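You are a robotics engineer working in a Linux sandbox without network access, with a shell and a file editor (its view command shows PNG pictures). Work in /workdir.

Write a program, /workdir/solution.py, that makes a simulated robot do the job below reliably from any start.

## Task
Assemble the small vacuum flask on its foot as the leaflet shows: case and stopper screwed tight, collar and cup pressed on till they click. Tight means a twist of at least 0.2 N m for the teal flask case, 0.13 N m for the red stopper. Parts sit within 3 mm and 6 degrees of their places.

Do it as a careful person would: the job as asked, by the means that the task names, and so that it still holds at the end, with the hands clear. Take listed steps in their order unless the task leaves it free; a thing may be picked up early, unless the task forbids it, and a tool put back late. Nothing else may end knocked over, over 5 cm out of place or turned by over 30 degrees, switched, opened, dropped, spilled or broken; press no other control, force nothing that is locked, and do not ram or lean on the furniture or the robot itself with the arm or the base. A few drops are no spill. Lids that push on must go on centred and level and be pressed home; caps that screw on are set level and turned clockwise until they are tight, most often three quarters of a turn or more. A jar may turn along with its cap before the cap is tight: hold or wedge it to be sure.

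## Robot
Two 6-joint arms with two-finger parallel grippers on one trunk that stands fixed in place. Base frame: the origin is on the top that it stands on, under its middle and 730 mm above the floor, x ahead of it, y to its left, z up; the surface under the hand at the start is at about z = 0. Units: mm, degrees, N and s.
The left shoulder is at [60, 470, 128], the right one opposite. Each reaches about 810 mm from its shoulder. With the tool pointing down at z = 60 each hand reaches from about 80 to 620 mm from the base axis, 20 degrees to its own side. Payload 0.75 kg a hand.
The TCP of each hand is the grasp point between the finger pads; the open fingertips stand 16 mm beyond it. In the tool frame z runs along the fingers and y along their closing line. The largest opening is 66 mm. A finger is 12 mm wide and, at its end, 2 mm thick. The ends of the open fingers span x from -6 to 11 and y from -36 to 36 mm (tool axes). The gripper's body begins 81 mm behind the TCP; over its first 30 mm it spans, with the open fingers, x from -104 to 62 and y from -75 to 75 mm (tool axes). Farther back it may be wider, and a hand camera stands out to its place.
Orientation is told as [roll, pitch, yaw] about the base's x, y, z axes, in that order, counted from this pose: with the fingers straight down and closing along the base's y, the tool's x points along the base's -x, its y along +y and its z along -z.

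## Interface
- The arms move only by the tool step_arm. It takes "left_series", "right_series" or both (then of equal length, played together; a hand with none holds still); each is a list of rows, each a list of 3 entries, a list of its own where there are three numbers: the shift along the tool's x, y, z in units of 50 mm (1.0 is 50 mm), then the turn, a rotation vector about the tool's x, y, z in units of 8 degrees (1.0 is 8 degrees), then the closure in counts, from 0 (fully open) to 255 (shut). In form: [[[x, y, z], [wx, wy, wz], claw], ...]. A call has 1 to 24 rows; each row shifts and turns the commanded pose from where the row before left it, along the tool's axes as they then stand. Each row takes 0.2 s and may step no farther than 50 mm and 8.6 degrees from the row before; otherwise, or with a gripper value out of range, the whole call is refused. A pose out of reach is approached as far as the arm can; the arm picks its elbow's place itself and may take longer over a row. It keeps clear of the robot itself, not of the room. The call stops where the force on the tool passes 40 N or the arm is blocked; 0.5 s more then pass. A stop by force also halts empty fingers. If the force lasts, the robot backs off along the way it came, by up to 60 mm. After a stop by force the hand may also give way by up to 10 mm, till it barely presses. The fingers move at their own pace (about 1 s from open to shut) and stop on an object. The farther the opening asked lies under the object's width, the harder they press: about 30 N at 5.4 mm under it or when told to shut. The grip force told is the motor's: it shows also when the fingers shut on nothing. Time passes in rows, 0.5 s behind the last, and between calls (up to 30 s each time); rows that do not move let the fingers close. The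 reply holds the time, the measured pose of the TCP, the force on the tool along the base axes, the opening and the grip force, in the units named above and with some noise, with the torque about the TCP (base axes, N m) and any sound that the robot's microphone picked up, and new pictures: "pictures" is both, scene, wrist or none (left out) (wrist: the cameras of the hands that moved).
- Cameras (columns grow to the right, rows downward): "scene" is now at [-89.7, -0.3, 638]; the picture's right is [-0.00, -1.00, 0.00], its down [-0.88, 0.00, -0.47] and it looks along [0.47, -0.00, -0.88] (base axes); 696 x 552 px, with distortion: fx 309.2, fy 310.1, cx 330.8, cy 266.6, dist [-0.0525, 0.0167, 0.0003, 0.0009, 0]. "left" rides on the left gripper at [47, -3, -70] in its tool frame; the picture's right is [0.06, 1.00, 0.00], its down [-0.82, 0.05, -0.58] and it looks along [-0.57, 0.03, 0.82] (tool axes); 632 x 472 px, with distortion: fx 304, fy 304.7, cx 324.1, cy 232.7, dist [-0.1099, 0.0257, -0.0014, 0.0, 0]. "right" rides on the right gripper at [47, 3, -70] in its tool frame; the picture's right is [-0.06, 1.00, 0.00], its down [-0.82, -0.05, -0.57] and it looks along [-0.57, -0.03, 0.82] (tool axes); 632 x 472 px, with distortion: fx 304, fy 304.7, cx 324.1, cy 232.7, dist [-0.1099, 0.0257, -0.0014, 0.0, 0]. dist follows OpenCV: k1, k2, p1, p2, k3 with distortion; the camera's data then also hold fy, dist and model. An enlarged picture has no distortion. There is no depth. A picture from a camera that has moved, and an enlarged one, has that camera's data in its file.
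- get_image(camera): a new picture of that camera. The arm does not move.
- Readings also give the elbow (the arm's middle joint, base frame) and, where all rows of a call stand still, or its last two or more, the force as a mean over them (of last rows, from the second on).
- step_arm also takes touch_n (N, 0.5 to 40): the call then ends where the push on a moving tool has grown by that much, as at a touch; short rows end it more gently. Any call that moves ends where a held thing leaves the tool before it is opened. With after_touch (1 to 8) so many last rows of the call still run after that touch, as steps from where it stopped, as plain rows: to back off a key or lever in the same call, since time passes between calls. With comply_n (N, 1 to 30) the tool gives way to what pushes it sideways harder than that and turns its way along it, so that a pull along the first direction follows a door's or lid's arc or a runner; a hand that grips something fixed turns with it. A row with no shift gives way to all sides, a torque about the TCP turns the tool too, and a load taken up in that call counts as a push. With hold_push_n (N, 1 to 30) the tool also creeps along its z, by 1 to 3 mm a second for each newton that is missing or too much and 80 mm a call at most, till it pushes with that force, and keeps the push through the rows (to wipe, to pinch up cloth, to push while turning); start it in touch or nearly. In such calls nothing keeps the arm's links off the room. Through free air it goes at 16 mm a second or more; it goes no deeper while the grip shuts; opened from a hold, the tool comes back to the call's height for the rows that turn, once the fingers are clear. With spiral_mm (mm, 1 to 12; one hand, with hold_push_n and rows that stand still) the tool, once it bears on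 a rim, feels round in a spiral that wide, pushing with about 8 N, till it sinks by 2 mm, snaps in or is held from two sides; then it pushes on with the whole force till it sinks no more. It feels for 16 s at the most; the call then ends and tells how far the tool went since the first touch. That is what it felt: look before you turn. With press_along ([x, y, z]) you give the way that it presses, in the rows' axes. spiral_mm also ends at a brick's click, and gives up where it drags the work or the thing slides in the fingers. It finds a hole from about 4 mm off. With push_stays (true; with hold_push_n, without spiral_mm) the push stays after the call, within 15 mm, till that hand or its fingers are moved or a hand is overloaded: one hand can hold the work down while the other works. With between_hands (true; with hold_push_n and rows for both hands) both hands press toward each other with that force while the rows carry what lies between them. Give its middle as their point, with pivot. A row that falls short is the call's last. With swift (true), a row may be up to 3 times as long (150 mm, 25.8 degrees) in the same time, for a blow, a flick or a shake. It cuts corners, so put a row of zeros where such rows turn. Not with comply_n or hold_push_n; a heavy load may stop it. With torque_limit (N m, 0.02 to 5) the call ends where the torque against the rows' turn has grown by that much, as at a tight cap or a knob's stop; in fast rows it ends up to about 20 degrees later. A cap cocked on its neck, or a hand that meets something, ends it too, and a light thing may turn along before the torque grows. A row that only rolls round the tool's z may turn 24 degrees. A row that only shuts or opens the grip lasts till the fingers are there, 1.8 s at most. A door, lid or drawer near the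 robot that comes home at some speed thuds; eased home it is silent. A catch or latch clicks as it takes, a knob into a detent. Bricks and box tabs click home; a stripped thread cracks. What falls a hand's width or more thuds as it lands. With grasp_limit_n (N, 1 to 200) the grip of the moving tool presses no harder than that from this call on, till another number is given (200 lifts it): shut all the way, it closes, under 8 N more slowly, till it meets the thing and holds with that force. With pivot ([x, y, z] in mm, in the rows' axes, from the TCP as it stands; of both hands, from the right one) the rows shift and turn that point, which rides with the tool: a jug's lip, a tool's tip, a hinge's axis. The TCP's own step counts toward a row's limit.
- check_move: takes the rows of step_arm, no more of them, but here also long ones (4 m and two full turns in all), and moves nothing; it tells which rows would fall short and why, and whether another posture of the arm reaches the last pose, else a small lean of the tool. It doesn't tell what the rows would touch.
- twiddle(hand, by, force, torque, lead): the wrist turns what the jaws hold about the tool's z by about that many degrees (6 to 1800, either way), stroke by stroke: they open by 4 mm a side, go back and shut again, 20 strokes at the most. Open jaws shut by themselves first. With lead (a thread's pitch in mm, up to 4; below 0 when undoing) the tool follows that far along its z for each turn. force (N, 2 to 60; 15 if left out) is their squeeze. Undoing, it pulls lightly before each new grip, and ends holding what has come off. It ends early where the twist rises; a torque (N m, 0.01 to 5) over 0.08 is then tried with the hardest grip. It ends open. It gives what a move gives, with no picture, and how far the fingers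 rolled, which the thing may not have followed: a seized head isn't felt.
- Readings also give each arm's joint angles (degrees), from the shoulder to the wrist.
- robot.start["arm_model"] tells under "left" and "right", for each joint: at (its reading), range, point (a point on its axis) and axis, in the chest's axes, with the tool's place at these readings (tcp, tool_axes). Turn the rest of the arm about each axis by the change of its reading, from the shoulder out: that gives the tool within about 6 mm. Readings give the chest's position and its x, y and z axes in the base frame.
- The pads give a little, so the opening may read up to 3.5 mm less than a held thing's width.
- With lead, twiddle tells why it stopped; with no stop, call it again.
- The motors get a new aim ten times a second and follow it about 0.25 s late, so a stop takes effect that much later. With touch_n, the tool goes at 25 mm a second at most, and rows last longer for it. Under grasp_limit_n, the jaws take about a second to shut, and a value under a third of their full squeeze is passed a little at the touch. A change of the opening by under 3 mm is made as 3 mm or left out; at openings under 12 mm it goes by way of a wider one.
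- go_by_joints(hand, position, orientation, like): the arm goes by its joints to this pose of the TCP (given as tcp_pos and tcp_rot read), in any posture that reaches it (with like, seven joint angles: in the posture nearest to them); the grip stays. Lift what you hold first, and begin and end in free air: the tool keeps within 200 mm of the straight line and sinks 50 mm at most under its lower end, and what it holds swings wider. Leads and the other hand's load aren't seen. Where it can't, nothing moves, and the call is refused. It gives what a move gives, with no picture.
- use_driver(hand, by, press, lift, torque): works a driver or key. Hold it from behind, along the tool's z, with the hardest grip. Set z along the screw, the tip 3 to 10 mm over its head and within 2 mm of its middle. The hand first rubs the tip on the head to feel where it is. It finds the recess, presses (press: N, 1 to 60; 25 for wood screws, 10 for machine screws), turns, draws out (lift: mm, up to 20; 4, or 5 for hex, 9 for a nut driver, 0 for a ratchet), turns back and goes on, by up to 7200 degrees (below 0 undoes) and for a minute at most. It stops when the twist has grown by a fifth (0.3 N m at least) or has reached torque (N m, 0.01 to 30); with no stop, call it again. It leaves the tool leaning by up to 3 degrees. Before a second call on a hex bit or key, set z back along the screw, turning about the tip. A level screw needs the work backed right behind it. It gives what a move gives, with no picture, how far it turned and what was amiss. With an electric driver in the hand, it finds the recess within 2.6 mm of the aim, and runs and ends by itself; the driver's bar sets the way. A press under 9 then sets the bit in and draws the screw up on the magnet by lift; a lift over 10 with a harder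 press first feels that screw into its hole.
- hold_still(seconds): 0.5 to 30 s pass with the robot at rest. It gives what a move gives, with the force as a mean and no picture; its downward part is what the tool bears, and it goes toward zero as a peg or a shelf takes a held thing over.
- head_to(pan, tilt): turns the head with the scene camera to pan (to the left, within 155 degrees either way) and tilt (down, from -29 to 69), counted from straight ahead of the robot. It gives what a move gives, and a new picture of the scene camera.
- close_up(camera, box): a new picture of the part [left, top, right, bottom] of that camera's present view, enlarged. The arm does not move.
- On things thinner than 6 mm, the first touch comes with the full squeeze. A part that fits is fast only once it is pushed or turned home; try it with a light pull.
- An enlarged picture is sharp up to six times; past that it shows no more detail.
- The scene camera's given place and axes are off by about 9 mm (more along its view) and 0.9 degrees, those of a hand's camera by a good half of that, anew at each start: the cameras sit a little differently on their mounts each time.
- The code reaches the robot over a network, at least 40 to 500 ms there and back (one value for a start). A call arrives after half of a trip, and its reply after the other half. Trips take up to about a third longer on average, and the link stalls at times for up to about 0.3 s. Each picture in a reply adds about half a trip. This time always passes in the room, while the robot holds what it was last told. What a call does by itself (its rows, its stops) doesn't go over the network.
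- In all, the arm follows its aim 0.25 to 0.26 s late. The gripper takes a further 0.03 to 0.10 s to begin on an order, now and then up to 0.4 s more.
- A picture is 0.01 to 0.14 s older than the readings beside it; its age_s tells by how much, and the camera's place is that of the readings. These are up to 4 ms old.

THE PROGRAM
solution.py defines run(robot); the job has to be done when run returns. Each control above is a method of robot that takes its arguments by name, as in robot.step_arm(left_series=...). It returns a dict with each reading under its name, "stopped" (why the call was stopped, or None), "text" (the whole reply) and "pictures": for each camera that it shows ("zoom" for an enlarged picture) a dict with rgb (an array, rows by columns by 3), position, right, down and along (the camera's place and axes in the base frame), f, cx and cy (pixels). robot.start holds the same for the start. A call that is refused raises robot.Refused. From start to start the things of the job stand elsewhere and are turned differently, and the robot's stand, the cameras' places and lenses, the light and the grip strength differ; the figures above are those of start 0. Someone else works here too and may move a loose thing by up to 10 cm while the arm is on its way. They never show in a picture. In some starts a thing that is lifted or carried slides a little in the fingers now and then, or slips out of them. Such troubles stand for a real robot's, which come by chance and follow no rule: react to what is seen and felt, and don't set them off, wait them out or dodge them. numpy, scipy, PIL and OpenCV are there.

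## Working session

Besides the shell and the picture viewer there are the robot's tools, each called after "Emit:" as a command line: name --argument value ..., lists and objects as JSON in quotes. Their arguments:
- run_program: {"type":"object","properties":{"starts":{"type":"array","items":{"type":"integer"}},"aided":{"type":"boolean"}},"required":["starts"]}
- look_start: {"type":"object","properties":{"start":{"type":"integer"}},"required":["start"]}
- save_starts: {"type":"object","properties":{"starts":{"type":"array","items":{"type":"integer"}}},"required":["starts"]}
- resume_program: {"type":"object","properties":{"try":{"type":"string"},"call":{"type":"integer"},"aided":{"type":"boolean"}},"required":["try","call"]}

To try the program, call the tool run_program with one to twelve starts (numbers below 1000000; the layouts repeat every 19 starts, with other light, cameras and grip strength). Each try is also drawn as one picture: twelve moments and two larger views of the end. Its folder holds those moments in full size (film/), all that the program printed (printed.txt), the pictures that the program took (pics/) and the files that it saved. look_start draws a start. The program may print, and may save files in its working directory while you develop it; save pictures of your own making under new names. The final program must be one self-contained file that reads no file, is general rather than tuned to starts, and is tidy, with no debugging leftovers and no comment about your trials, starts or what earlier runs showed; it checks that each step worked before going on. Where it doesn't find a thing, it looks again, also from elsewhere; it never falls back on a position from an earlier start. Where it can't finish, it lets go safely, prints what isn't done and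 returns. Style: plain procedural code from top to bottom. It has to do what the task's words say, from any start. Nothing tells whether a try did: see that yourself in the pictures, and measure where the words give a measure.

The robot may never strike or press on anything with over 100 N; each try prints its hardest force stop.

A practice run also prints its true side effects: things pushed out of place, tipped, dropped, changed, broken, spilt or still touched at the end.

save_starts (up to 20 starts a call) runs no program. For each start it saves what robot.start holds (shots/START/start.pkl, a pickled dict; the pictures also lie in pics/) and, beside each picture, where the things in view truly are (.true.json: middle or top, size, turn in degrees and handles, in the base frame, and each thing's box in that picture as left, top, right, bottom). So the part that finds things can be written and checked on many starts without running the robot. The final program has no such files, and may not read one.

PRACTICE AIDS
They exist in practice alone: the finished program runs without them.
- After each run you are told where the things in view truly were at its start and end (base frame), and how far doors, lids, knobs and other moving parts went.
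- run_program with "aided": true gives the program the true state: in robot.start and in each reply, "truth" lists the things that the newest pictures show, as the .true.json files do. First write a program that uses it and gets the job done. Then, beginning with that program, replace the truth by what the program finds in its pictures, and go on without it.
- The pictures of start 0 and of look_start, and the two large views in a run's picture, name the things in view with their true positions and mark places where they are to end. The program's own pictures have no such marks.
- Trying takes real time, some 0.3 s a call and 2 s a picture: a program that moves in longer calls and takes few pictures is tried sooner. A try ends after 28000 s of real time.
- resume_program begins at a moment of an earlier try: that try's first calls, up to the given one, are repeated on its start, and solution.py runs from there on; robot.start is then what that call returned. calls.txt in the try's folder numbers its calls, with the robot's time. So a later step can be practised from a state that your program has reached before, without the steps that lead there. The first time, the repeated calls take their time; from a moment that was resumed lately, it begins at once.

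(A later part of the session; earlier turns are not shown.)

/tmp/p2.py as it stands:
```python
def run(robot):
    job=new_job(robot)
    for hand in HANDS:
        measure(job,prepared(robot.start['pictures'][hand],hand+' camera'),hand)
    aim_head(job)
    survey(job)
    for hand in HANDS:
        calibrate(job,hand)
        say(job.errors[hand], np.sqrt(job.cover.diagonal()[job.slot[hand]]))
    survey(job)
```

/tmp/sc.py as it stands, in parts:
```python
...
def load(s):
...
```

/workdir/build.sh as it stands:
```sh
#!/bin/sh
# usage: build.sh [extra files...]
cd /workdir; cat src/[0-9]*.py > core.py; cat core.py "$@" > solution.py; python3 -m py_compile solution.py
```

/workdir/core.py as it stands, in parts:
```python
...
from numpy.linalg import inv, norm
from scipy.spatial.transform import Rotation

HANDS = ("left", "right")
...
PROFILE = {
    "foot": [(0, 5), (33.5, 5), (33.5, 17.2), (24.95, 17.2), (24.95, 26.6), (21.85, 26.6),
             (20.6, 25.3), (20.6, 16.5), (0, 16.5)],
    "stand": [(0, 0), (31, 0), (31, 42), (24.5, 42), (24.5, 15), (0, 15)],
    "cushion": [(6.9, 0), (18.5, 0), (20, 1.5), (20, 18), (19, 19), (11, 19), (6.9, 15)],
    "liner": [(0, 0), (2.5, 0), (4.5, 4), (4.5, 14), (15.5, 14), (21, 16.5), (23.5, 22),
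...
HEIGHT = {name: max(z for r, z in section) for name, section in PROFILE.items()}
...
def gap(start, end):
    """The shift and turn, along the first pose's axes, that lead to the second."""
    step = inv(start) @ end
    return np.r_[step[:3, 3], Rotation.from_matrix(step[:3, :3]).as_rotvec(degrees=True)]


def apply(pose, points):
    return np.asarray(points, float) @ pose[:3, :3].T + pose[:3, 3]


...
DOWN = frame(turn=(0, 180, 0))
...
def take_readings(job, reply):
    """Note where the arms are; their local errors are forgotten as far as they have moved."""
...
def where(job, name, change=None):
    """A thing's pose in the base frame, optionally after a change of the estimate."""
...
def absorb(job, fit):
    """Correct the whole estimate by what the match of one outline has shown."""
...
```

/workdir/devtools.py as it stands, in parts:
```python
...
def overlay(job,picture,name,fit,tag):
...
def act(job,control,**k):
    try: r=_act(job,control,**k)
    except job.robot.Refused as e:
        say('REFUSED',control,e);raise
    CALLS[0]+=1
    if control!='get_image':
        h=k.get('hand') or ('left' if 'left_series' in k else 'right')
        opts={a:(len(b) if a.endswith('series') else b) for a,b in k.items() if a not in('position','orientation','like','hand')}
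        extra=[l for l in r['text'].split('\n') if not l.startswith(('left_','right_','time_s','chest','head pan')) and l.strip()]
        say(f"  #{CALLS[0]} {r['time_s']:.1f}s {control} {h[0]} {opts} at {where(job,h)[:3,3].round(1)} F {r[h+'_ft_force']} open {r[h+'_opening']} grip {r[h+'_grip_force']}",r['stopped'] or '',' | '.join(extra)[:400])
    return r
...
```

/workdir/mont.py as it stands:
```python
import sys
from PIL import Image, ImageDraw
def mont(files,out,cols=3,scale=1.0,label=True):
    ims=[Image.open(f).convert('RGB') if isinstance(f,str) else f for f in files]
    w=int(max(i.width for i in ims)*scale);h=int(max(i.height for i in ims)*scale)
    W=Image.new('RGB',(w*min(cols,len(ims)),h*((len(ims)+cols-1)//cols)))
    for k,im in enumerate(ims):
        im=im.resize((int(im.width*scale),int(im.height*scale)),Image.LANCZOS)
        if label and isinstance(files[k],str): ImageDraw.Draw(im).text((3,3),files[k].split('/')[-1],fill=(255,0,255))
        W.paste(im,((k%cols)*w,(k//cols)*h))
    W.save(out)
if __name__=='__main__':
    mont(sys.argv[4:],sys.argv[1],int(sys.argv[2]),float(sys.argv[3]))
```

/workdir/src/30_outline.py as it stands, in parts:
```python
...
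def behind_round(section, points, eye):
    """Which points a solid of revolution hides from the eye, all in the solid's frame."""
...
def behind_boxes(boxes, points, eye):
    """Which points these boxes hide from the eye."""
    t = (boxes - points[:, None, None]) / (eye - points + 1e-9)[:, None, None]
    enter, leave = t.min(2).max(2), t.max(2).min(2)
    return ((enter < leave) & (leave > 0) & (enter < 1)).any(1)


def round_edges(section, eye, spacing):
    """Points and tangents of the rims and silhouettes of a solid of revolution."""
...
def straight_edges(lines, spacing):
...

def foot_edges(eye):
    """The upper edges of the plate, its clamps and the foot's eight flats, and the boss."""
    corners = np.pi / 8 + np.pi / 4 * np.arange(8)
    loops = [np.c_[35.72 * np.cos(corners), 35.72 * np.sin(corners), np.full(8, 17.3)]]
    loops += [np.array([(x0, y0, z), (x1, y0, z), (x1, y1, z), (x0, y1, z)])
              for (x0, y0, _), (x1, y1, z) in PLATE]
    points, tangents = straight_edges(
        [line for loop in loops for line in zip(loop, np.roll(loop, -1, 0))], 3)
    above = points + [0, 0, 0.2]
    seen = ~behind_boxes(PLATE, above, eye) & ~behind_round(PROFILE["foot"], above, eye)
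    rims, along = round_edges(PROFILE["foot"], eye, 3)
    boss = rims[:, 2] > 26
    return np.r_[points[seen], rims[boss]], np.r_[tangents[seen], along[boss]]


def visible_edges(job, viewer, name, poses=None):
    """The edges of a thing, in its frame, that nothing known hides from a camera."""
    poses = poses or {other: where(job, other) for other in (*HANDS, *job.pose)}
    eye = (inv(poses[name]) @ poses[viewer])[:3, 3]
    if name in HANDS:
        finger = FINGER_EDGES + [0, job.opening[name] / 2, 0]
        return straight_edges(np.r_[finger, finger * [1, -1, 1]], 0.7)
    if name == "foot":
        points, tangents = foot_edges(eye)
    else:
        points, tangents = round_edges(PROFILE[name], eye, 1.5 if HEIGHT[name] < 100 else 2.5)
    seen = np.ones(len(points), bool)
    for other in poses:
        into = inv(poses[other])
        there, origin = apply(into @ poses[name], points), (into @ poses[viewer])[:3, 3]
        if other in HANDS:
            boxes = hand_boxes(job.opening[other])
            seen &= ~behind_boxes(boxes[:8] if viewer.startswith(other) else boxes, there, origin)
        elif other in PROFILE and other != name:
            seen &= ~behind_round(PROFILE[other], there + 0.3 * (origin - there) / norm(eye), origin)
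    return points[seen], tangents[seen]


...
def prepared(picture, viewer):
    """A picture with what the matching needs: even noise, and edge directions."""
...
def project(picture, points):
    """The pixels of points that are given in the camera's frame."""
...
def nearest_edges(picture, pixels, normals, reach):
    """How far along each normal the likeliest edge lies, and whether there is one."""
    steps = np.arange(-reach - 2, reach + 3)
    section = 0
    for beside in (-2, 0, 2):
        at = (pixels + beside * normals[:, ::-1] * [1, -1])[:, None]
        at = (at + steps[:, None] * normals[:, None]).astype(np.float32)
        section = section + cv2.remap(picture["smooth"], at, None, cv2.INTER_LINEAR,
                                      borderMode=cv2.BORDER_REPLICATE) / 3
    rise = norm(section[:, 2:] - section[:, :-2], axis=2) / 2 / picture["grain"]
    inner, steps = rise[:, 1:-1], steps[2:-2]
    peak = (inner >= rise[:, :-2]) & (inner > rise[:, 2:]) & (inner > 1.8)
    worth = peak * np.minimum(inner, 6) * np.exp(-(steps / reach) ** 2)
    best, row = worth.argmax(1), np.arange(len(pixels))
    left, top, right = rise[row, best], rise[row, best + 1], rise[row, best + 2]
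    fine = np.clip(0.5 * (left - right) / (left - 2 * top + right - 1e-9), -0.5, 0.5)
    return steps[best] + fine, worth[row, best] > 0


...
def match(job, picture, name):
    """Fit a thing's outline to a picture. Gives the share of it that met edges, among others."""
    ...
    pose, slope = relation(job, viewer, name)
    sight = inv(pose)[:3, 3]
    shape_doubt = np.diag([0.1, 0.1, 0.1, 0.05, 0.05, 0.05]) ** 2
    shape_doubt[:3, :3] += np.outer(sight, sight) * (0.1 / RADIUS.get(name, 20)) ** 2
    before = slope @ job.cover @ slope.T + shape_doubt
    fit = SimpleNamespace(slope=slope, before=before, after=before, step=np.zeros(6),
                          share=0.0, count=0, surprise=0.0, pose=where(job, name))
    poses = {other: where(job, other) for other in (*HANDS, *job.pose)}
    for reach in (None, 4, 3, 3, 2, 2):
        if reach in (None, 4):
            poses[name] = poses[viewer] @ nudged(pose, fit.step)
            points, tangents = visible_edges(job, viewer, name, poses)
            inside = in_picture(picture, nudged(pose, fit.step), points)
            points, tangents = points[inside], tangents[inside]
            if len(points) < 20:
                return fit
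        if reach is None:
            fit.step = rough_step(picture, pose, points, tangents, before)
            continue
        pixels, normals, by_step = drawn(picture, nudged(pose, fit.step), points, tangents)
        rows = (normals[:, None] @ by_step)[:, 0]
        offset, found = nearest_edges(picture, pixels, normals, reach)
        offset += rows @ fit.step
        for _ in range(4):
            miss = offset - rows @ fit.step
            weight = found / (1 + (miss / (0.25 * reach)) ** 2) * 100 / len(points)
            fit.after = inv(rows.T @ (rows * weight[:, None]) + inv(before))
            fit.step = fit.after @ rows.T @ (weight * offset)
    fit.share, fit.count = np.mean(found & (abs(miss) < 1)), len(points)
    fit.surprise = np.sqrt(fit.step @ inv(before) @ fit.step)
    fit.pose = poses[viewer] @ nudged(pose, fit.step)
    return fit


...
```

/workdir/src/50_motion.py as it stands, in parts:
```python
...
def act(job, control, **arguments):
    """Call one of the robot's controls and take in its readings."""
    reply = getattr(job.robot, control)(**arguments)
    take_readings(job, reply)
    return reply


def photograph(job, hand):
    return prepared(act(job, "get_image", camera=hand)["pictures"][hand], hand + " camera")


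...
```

```bash
cd /workdir && python3 - <<'EOF'
p='/workdir/src/50_motion.py';s=open(p).read()
s=s.replace('''    return prepared(act(job, "get_image", camera=hand)["pictures"][hand], hand + " camera")
''','''    still = {hand + "_series": [[[0, 0, 0], [0, 0, 0], job.claw[hand]]]}
    reply = act(job, "step_arm", pictures="wrist", **still)
    return prepared(reply["pictures"][hand], hand + " camera")
''')
open(p,'w').write(s)
p='/workdir/devtools.py';s=open(p).read()
s=s.replace("if control!='get_image':","if 'pictures' not in k or r['stopped']:")
open(p,'w').write(s)
EOF
./build.sh devtools.py /tmp/p2.py; cat runs/012_start0/dev.txt
```

```text
    001 left  left share 1.00 n 148 surprise 1.8 step [-3.8   2.17 -4.51  0.47 -0.19 -0.45] sd [4.57 4.59 4.54] 
    002 right right share 1.00 n 148 surprise 2.1 step [-2.57 -0.07  6.2   0.57  0.07 -0.67] sd [4.57 4.59 4.54] 
  #1 1.5s head_to r {'pan': 0, 'tilt': 63} at [277.8 -87.1 267.3] F [-1.1, -2.0, -1.6] open 66.0 grip 0.0  
> survey
  #2 2.6s go_by_joints l {} at [374.8 262.9 241.5] F [-1.6, 0.4, -2.3] open 66.0 grip 0.0  
  #3 5.2s step_arm l {'left_series': 9} at [252.2 470.7 280.8] F [2.4, 0.0, 1.6] open 66.0 grip 0.0  left joints allow a turn about the tool's z of: [170.0, -170.0]
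  #4 6.2s go_by_joints r {} at [278.1 -86.3 267.7] F [1.7, 3.0, 2.8] open 66.0 grip 0.0  
  #5 10.0s step_arm r {'right_series': 15} at [ 252.5 -468.9  279.3] F [2.6, -0.3, 1.4] open 66.0 grip 0.0  right joints allow a turn about the tool's z of: [170.0, -170.0]
< survey [] cpu 2.7
> calibrate left
  #10 18.0s step_arm l {'left_series': 15} at [224.6  91.5 223.5] F [-0.9, 2.3, -1.5] open 66.0 grip 0.0  left joints allow a turn about the tool's z of: [170.0, -170.0]
```

Emit:
run_program --starts '[0,5]' --aided true

```text
start 0: the program ran to its end; ended at 66 s after 33 calls; force stops 0; side effects: none; picture: runs/013_start0/film.png
truly, at the start (base frame, mm): black liner cushion middle [226.0, 178.0, 10.0], turned -175.0 degrees; silvered glass liner middle [260.0, 303.0, 24.0], turned 67.0 degrees; orange shoulder ring middle [93.0, 129.0, 7.0], turned -72.0 degrees; white mouth seal middle [108.0, 38.0, 6.0], turned -49.0 degrees; teal flask case middle [379.0, -123.0, 24.0], turned -6.0 degrees; cream pouring collar middle [251.0, -195.0, 11.0], turned -10.0 degrees; red stopper middle [420.0, 24.0, 15.0], turned -72.0 degrees; cream cup middle [272.0, -320.0, 29.0], turned -162.0 degrees; flask foot middle [250.0, 30.0, 16.0], turned -90.0 degrees; flask leaflet middle [575.0, -8.0, 133.0], turned -89.0 degrees
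truly, at the end (base frame, mm): black liner cushion middle [226.0, 178.0, 10.0], turned -175.0 degrees; silvered glass liner middle [260.0, 303.0, 24.0], turned 67.0 degrees; orange shoulder ring middle [93.0, 129.0, 7.0], turned -72.0 degrees; white mouth seal middle [108.0, 38.0, 6.0], turned -49.0 degrees; teal flask case middle [379.0, -123.0, 24.0], turned -6.0 degrees; cream pouring collar middle [251.0, -195.0, 11.0], turned -10.0 degrees; red stopper middle [420.0, 24.0, 15.0], turned -72.0 degrees; cream cup middle [272.0, -320.0, 29.0], turned -162.0 degrees; burnt flower die middle [220.0, 640.0, 16.0], turned -90.0 degrees; silver foil guide middle [260.0, 820.0, 40.0], turned -90.0 degrees; new flower die middle [260.0, 820.0, 32.0], turned -90.0 degrees; black die frame middle [260.0, 820.0, 29.0], turned -90.0 degrees

start 5: the program ran to its end; ended at 69 s after 33 calls; force stops 0; side effects: none; picture: runs/013_start5/film.png
truly, at the start (base frame, mm): black liner cushion middle [256.0, 46.0, 10.0], turned 38.0 degrees; silvered glass liner middle [442.0, -144.0, 24.0], turned -32.0 degrees; orange shoulder ring middle [193.0, -39.0, 7.0], turned 72.0 degrees; white mouth seal middle [465.0, 63.0, 6.0], turned 116.0 degrees; teal flask case middle [387.0, -471.0, 24.0], turned 74.0 degrees; cream pouring collar middle [156.0, -300.0, 11.0], turned -68.0 degrees; red stopper middle [399.0, -2.0, 15.0], turned -15.0 degrees; cream cup middle [322.0, -206.0, 29.0], turned 7.0 degrees; flask foot middle [300.0, -70.0, 16.0], turned -90.0 degrees; flask leaflet middle [623.0, -55.0, 133.0], turned -90.0 degrees
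truly, at the end (base frame, mm): black liner cushion middle [256.0, 46.0, 10.0], turned 38.0 degrees; silvered glass liner middle [442.0, -144.0, 24.0], turned -32.0 degrees; orange shoulder ring middle [193.0, -39.0, 7.0], turned 72.0 degrees; white mouth seal middle [465.0, 63.0, 6.0], turned 116.0 degrees; teal flask case middle [387.0, -471.0, 24.0], turned 74.0 degrees; cream pouring collar middle [156.0, -300.0, 11.0], turned -68.0 degrees; red stopper middle [399.0, -2.0, 15.0], turned -15.0 degrees; cream cup middle [322.0, -206.0, 29.0], turned 7.0 degrees; burnt flower die middle [270.0, 540.0, 16.0], turned -90.0 degrees; silver foil guide middle [310.0, 720.0, 40.0], turned -90.0 degrees; new flower die middle [310.0, 720.0, 32.0], turned -90.0 degrees; black die frame middle [310.0, 720.0, 29.0], turned -90.0 degrees
```

```bash
cd /workdir && sed -i "s/'chest','head pan'))/'chest','head pan','left joints allow','right joints allow'))/" devtools.py; cut -c1-230 runs/013_start0/dev.txt | sed 's/ \(left\|right\) joints allow.*//' | tail -n +10; grep -h "foot\|^\[" runs/013_start5/dev.txt | cut -c1-200; python3 mont.py /tmp/a.png 3 0.42 $(ls runs/013_start0/m*foot.jpg | head -12)
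```

```text
> calibrate left
  #10 18.0s step_arm l {'left_series': 15} at [224.7  92.2 223.7] F [-1.2, 2.4, -1.8] open 66.0 grip 0.0 
    003 left  foot share 0.74 n 380 surprise 1.4 step [30.13  3.59 -1.58  0.63 -3.77 -1.27] sd [32.46 24.29 21.92] est-true [27.8   4.77 -4.32] tilt 3.8/0
  #12 20.6s step_arm l {'left_series': 3} at [235.7  59.4 141.1] F [0.8, -1.2, 1.5] open 66.0 grip 0.1 
    004 left  foot share 0.57 n 380 surprise 4.4 step [-5.18 -3.49 -1.77  1.13 -1.89  0.  ] sd [1.46 1.08 1.58] est-true [-6.94 -1.83 -4.49] tilt 2.2/0
  #14 26.1s step_arm l {'left_series': 17} at [269.6  58.7 136. ] F [2.8, -3.0, 0.0] open 66.0 grip 0.1 
    005 left  foot share 0.56 n 383 surprise 1.9 step [ 1.63 -2.3   1.21 -0.6  -0.03 -0.05] sd [1.65 1.48 1.45] est-true [ 0.3  -0.22 -1.5 ] tilt 0.6/0
  #16 33.1s step_arm l {'left_series': 24} at [290.4  89.2 120.4] F [1.1, -1.9, -0.8] open 66.0 grip 0.1 
  #17 34.1s step_arm l {'left_series': 1} at [291.8  91.1 119.5] F [1.0, -2.5, -0.5] open 66.0 grip 0.1 
    006 left  foot share 0.61 n 355 surprise 2.3 step [ 0.27  1.94 -2.27  0.52 -0.39 -0.05] sd [1.33 1.22 1.08] est-true [-1.24  4.11 -4.98] tilt 0.6/0
  #19 39.9s step_arm l {'left_series': 19} at [248.8 468.6 279.4] F [1.5, -1.0, 1.8] open 66.0 grip 0.1 
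< calibrate None cpu 0.6
[-2.15 -0.79  0.72  6.2   1.2  -1.28  0.    0.3  -0.53  1.78  1.94  0.    0.   -0.   -0.    0.   -0.   -0.  ] [0.25 0.61 0.76 0.21 0.39 0.47 0.   0.26 0.48 0.98 0.99 0.   0.04 0.04 0.05 0.12 0.1  0.1 ]
> calibrate right
  #20 44.3s step_arm r {'right_series': 18} at [225.3 -30.  224. ] F [-1.8, -4.0, -2.1] open 66.0 grip 0.0 
    007 right foot share 0.82 n 380 surprise 0.8 step [ 7.35 -8.81 -8.03 -1.19  0.23 -2.07] sd [34.16 23.02 23.83] est-true [  5.56  -6.27 -10.74] tilt 1.3/0
  #22 47.0s step_arm r {'right_series': 3} at [236.8   2.4 139. ] F [-0.2, 1.2, 0.8] open 66.0 grip 0.1 
    008 right foot share 0.79 n 380 surprise 1.8 step [-0.63  1.78 -0.17 -0.6  -0.24  0.01] sd [1.46 0.98 1.61] est-true [-2.41  4.31 -2.88] tilt 0.7/0
  #24 50.8s step_arm r {'right_series': 9} at [294.8 -23.  117.4] F [2.7, 3.6, 0.7] open 66.0 grip 0.1 
    009 right foot share 0.78 n 357 surprise 1.2 step [ 1.76  0.77 -0.11  0.23 -0.35 -0.17] sd [1.84 1.53 1.45] est-true [ 0.23  3.49 -2.82] tilt 0.4/0
  #26 57.5s step_arm r {'right_series': 24} at [273.1   6.3 139.7] F [1.0, 2.4, 0.1] open 66.0 grip 0.1 
  #27 58.5s step_arm r {'right_series': 1} at [272.2   7.6 140.4] F [0.8, 1.1, -0.2] open 66.0 grip 0.0 
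    010 right foot share 0.86 n 381 surprise 1.0 step [-0.74 -0.95 -0.21 -0.23  0.17  0.07] sd [1.28 1.31 1.18] est-true [-2.31  1.48 -2.92] tilt 0.3/0
  #29 64.3s step_arm r {'right_series': 19} at [ 251.2 -468.7  279.1] F [1.6, 0.0, 1.7] open 66.0 grip 0.0 
< calibrate None cpu 0.6
[ 0.39 -1.36  0.8   0.41 -1.   -1.65  0.    0.48 -0.54  2.02  1.89  0.   -0.   -0.   -0.   -0.   -0.   -0.  ] [0.2  0.65 0.81 0.21 0.39 0.42 0.   0.26 0.48 0.92 1.   0.   0.04 0.04 0.05 0.12 0.1  0.1 ]
> survey
< survey [] cpu 0.4
    003 left  foot share 0.86 n 372 surprise 1.9 step [-12.18  11.33  -2.77   1.06   3.72   2.31] sd [28.02 20.75 26.8 ] est-true [-2.86  2.27 -5.5 ] tilt 3.9/0
    004 left  foot share 0.74 n 366 surprise 2.3 step [ 6.74 -0.56  1.96 -0.59 -0.55  0.63] sd [3.98 3.27 4.24] est-true [14.15 -8.62 -0.74] tilt 0.8/0
    005 left  foot share 0.79 n 356 surprise 1.7 step [ 2.21 -0.72 -0.4  -0.17 -0.66  0.44] sd [1.73 1.64 1.39] est-true [ 8.7  -7.36 -3.1 ] tilt 0.7/0
[ 1.22  0.47 -1.42 -2.66 -0.62 -0.93  0.    0.38 -0.98  2.33  1.17  0.    0.   -0.    0.    0.    0.   -0.  ] [0.21 0.75 0.68 0.3  0.27 0.48 0.   0.25 0.48 1.14 0.8  0.   0.04 0.04 0.05 0.12 0.1  0.1 
    006 right foot share 0.85 n 380 surprise 1.9 step [ 0.74 10.41 -2.27  1.16  0.54 -3.45] sd [30.94 25.72 21.59] est-true [ 6.92  4.1  -4.97] tilt 1.2/0
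    007 right foot share 0.80 n 377 surprise 2.4 step [-2.57  2.08 -0.08 -0.65 -0.76 -0.12] sd [1.37 1.07 1.61] est-true [ 3.01 -3.57 -2.79] tilt 1.1/0
    008 right foot share 0.77 n 356 surprise 1.2 step [-0.44 -0.58 -0.87 -0.01 -0.31  0.04] sd [1.85 1.62 1.41] est-true [ 5.42 -6.39 -3.57] tilt 0.3/0
    009 right foot share 0.85 n 383 surprise 0.9 step [ 0.32  0.73  0.62  0.24 -0.03  0.06] sd [1.24 1.25 1.14] est-true [ 5.8  -4.97 -2.09] tilt 0.3/0
    010 right foot share 0.80 n 366 surprise 1.4 step [-0.33  1.42  0.29  0.15 -0.19  0.07] sd [2.03 1.16 1.93] est-true [ 4.95 -4.35 -2.42] tilt 0.3/0
[-1.25 -0.75  0.66  0.12  0.86 -4.54  0.    0.38 -0.64  2.61  2.19  0.   -0.    0.    0.   -0.   -0.    0.  ] [0.2  0.55 0.55 0.19 0.27 0.39 0.   0.23 0.42 0.87 0.71 0.   0.04 0.04 0.05 0.12 0.1  0.1 
```

View /tmp/a.png

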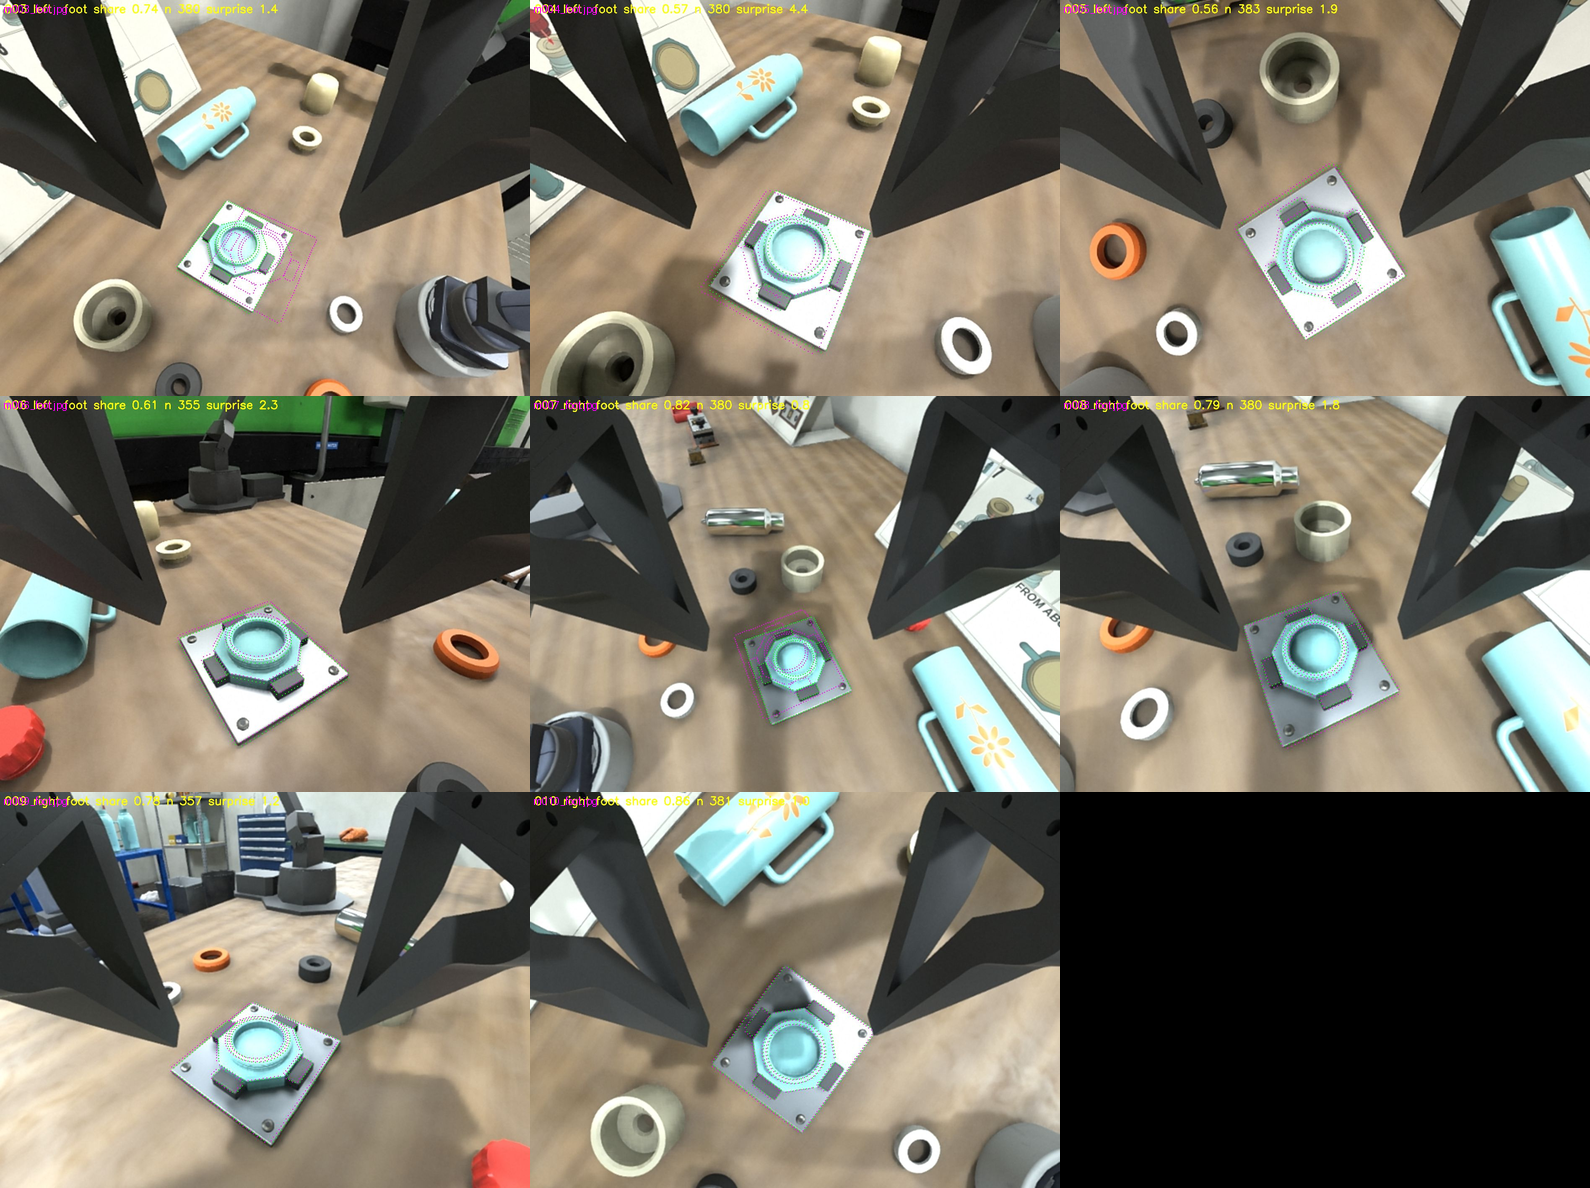

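```bash
cd /workdir && python3 -c "
from PIL import Image
from mont import mont
ims=[Image.open('runs/013_start0/'+f).crop(b) for f,b in (('m004_foot.jpg',(400,420,860,860)),('m005_foot.jpg',(400,390,860,830)),('m006_foot.jpg',(400,440,860,880)),('m008_foot.jpg',(400,440,860,880)))]
mont(ims,'/tmp/a.png',2,1.6)"
```

```text
(no output)
```

View /tmp/a.png

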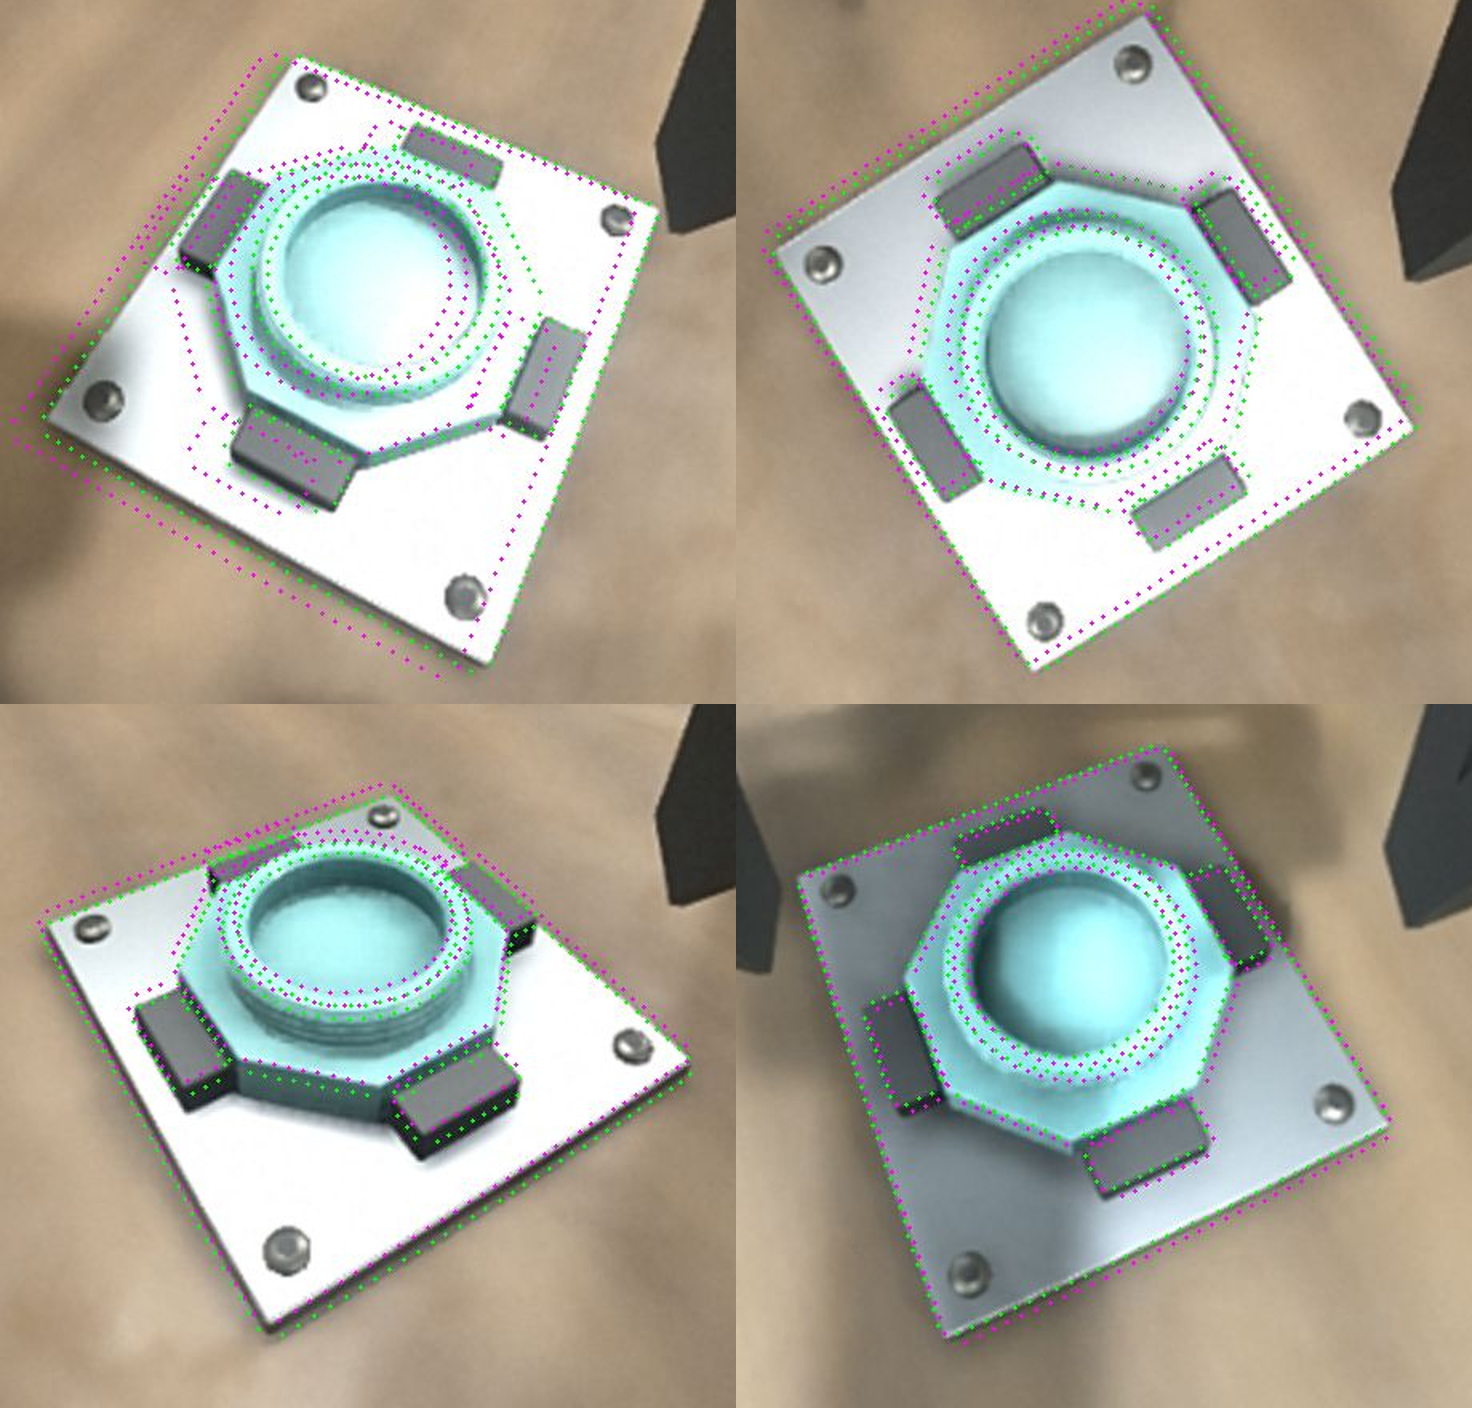

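```bash
cd /workdir && cp src/30_outline.py /tmp/30_old.py && python3 - <<'EOF'
p='/workdir/src/30_outline.py';s=open(p).read()
a=s.index('def foot_edges');b=s.index('def visible_edges')
s=s[:a]+'''def foot_edges(eye):
    """The level edges of the plate, its clamps and the foot's eight flats, and the boss."""
    corners = np.pi / 8 + np.pi / 4 * np.arange(8)
    loops = [np.c_[35.72 * np.cos(corners), 35.72 * np.sin(corners), np.full(8, z)] for z in (5, 17.3)]
    loops += [np.array([(x0, y0, z), (x1, y0, z), (x1, y1, z), (x0, y1, z)])
              for (x0, y0, low), (x1, y1, high) in PLATE for z in (low, high)]
    points, tangents = straight_edges(
        [line for loop in loops for line in zip(loop, np.roll(loop, -1, 0))], 3)
    sight = (eye - points) / norm(eye - points, axis=1)[:, None]
    seen = ~behind_boxes(PLATE, points + 0.1 * sight, eye)
    seen &= ~behind_round(PROFILE["foot"], points + 0.8 * sight, eye)
    rims, along = round_edges(PROFILE["foot"], eye, 3)
    boss = rims[:, 2] > 26
    return np.r_[points[seen], rims[boss]], np.r_[tangents[seen], along[boss]]


'''+s[b:]
s=s.replace('''    """How far along each normal the likeliest edge lies, and whether there is one."""''','''    """How far along each normal the likeliest edge lies, whether there is one, and its contrast."""''')
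s=s.replace('''    return steps[best] + fine, worth[row, best] > 0
''','''    near, far = (section[row, best + k].sum(1) ** 2 for k in (0, 4))
    return steps[best] + fine, worth[row, best] > 0, (far - near) / (far + near)
''')
s=s.replace("worth = peak * np.minimum(inner, 6) *","worth = peak * np.log1p(inner) *")
s=s.replace('''        offset, found = nearest_edges(picture, pixels, normals, reach)
        offset += rows @ fit.step
        for _ in range(4):
            miss = offset - rows @ fit.step
            weight = found / (1 + (miss / (0.25 * reach)) ** 2) * 100 / len(points)
            fit.after = inv(rows.T @ (rows * weight[:, None]) + inv(before))
            fit.step = fit.after @ rows.T @ (weight * offset)
''','''        offset, found, contrast = nearest_edges(picture, pixels, normals, reach)
        offset += rows @ fit.step
        rows = np.c_[rows, -contrast]
        for _ in range(4):
            miss = offset - rows @ np.r_[fit.step, glare]
            weight = found / (1 + (miss / (0.25 * reach)) ** 2) * 100 / len(points)
            after = inv(rows.T @ (rows * weight[:, None]) + inv(block_diag(before, 0.5)))
            *fit.step, glare = after @ rows.T @ (weight * offset)
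            fit.step, fit.after = np.array(fit.step), after[:6, :6]
''')
s=s.replace('''    for reach in (None, 4, 3, 3, 2, 2):''','''    glare = 0
    for reach in (None, 4, 3, 3, 2, 2):''')
s=s.replace('''    fit.surprise = np.sqrt''','''    fit.glare = glare
    fit.surprise = np.sqrt''')
open(p,'w').write(s)
p='/workdir/src/10_geometry.py';s=open(p).read()
s=s.replace("from scipy.spatial","from scipy.linalg import block_diag\nfrom scipy.spatial")
open(p,'w').write(s)
EOF
./build.sh devtools.py /tmp/p2.py
cat > /tmp/rp.py <<'EOF'
import sys,glob,pickle; sys.path.insert(0,'/workdir')
import core
from core import *
from mont import mont
from PIL import Image
np.set_printoptions(precision=2,suppress=True,linewidth=200)
exec(open('/workdir/devtools.py').read().split('_match=match')[0])
def loadm(f):
    name,pic,state,pose,truth=pickle.load(open(f,'rb'))
    job=SimpleNamespace(**state,robot=None,reply={'truth':truth})
    return name,prepared(pic,pic['viewer']),job,pose
def crop(job,pic,name,fit,tag='',size=440):
    im=overlay(job,pic,name,fit,'');c=project(pic,apply(inv(where(job,pic['viewer']))@fit.pose,(0,0,HEIGHT.get(name,0)/2)))*2
    if not pic['viewer'].startswith('scene'): c=np.array(im.shape[1::-1])-c
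    im=Image.fromarray(im).crop(tuple(np.r_[c-size/2,c+size/2].astype(int)))
    from PIL import ImageDraw;ImageDraw.Draw(im).text((3,3),tag,fill=(255,255,0));return im
EOF
cat > /tmp/t8.py <<'EOF'
import sys; sys.path.insert(0,'/tmp')
from rp import *
ims=[]
for d in ('013_start0','013_start5'):
  job=None
  for f in sorted(glob.glob(f'/workdir/runs/{d}/m*foot.pkl')):
    name,pic,j,pose=loadm(f)
    if job is None: job=j
    else:
        r={}
        for h in HANDS:
            r[h+'_tcp_pos']=j.tool[h][:3,3];r[h+'_tcp_rot']=Rotation.from_matrix((j.tool[h]@inv(DOWN))[:3,:3]).as_euler('xyz',degrees=True);r[h+'_opening']=66
        take_readings(job,r)
    fit=match(job,pic,name);print(f[-13:],round(fit.share,2),round(fit.surprise,1),round(fit.glare,2),fit.step,np.sqrt(fit.after.diagonal()),gap(pose,fit.pose)[:3]);ims.append(crop(job,pic,name,fit));absorb(job,fit)
mont([ims[i] for i in(1,2,3,5)],'/tmp/a.png',2,1.3)
EOF
python3 /tmp/t8.py
```

```text
m003_foot.pkl 0.86 2.0 0.08 [31.42 -0.18 -6.73  1.93 -5.3  -0.94] [0.26 0.45 1.09 0.53 0.62 0.32] [ 1.04 -3.8  -5.19]
m004_foot.pkl 0.81 2.0 0.04 [-2.65 -1.2   0.28  0.64 -0.82 -0.1 ] [0.14 0.22 0.49 0.27 0.27 0.19] [2.36 1.7  1.94]
m005_foot.pkl 0.81 1.3 -0.2 [ 1.53 -1.17  0.19 -0.45 -0.16  0.04] [0.13 0.14 0.47 0.26 0.3  0.19] [-0.1   0.12 -1.01]
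m006_foot.pkl 0.75 1.2 -0.17 [-1.3   0.48 -0.06  0.1   0.04 -0.12] [0.22 0.31 0.4  0.22 0.25 0.17] [-1.67 -2.47  2.24]
m007_foot.pkl 0.84 1.0 0.13 [ 7.46 -6.97 -8.69 -1.04  0.28 -2.39] [0.26 0.4  1.05 0.47 0.71 0.33] [ 0.09  0.36 -0.65]
m008_foot.pkl 0.79 2.0 0.08 [-0.63  1.93  0.38 -0.69 -0.25 -0.03] [0.14 0.2  0.5  0.25 0.28 0.19] [-0.08 -1.37  0.54]
m009_foot.pkl 0.73 0.8 0.04 [ 1.15  0.35  0.05  0.18 -0.31 -0.12] [0.26 0.28 0.44 0.24 0.28 0.2 ] [-0.63 -1.75  0.18]
m010_foot.pkl 0.85 0.8 0.22 [-0.52 -0.81 -0.08 -0.18  0.13  0.04] [0.14 0.13 0.47 0.23 0.24 0.18] [ 0.13 -1.04  0.12]
m003_foot.pkl 0.84 1.9 0.14 [-12.15  11.35  -2.76   1.13   3.63   2.25] [0.15 0.15 0.55 0.48 0.55 0.26] [0.03 0.02 0.02]
m004_foot.pkl 0.7 2.1 0.27 [ 7.08 -0.74  1.84 -0.57 -0.34  0.78] [0.24 0.55 0.65 0.27 0.4  0.28] [ 0.37 -0.23 -0.12]
m005_foot.pkl 0.61 1.4 -0.04 [ 2.08 -0.39 -0.59 -0.01 -0.57  0.37] [0.26 0.35 0.5  0.24 0.28 0.19] [ 0.11  0.03 -0.19]
m006_foot.pkl 0.89 1.8 0.04 [ 0.41 11.19 -2.86  1.28  0.54 -3.33] [0.28 0.41 1.07 0.54 0.63 0.32] [ 0.14  0.3  -0.6 ]
m007_foot.pkl 0.83 2.3 0.22 [-2.65  2.27  0.13 -0.74 -0.84 -0.11] [0.16 0.19 0.51 0.28 0.28 0.18] [ 0.4  -0.31  0.2 ]
m008_foot.pkl 0.77 0.8 -0.15 [-0.71 -0.57 -0.54 -0.08 -0.11  0.12] [0.21 0.32 0.46 0.25 0.29 0.2 ] [ 0.2  -0.41  0.32]
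m009_foot.pkl 0.84 1.0 0.31 [ 0.27  0.78  0.83  0.26 -0.02  0.06] [0.15 0.14 0.49 0.23 0.24 0.18] [ 0.59 -0.4   0.21]
m010_foot.pkl 0.77 1.2 -0.21 [-0.11  1.24  0.61  0.17 -0.21  0.09] [0.21 0.45 0.58 0.19 0.28 0.22] [ 0.88 -0.64  0.33]
```

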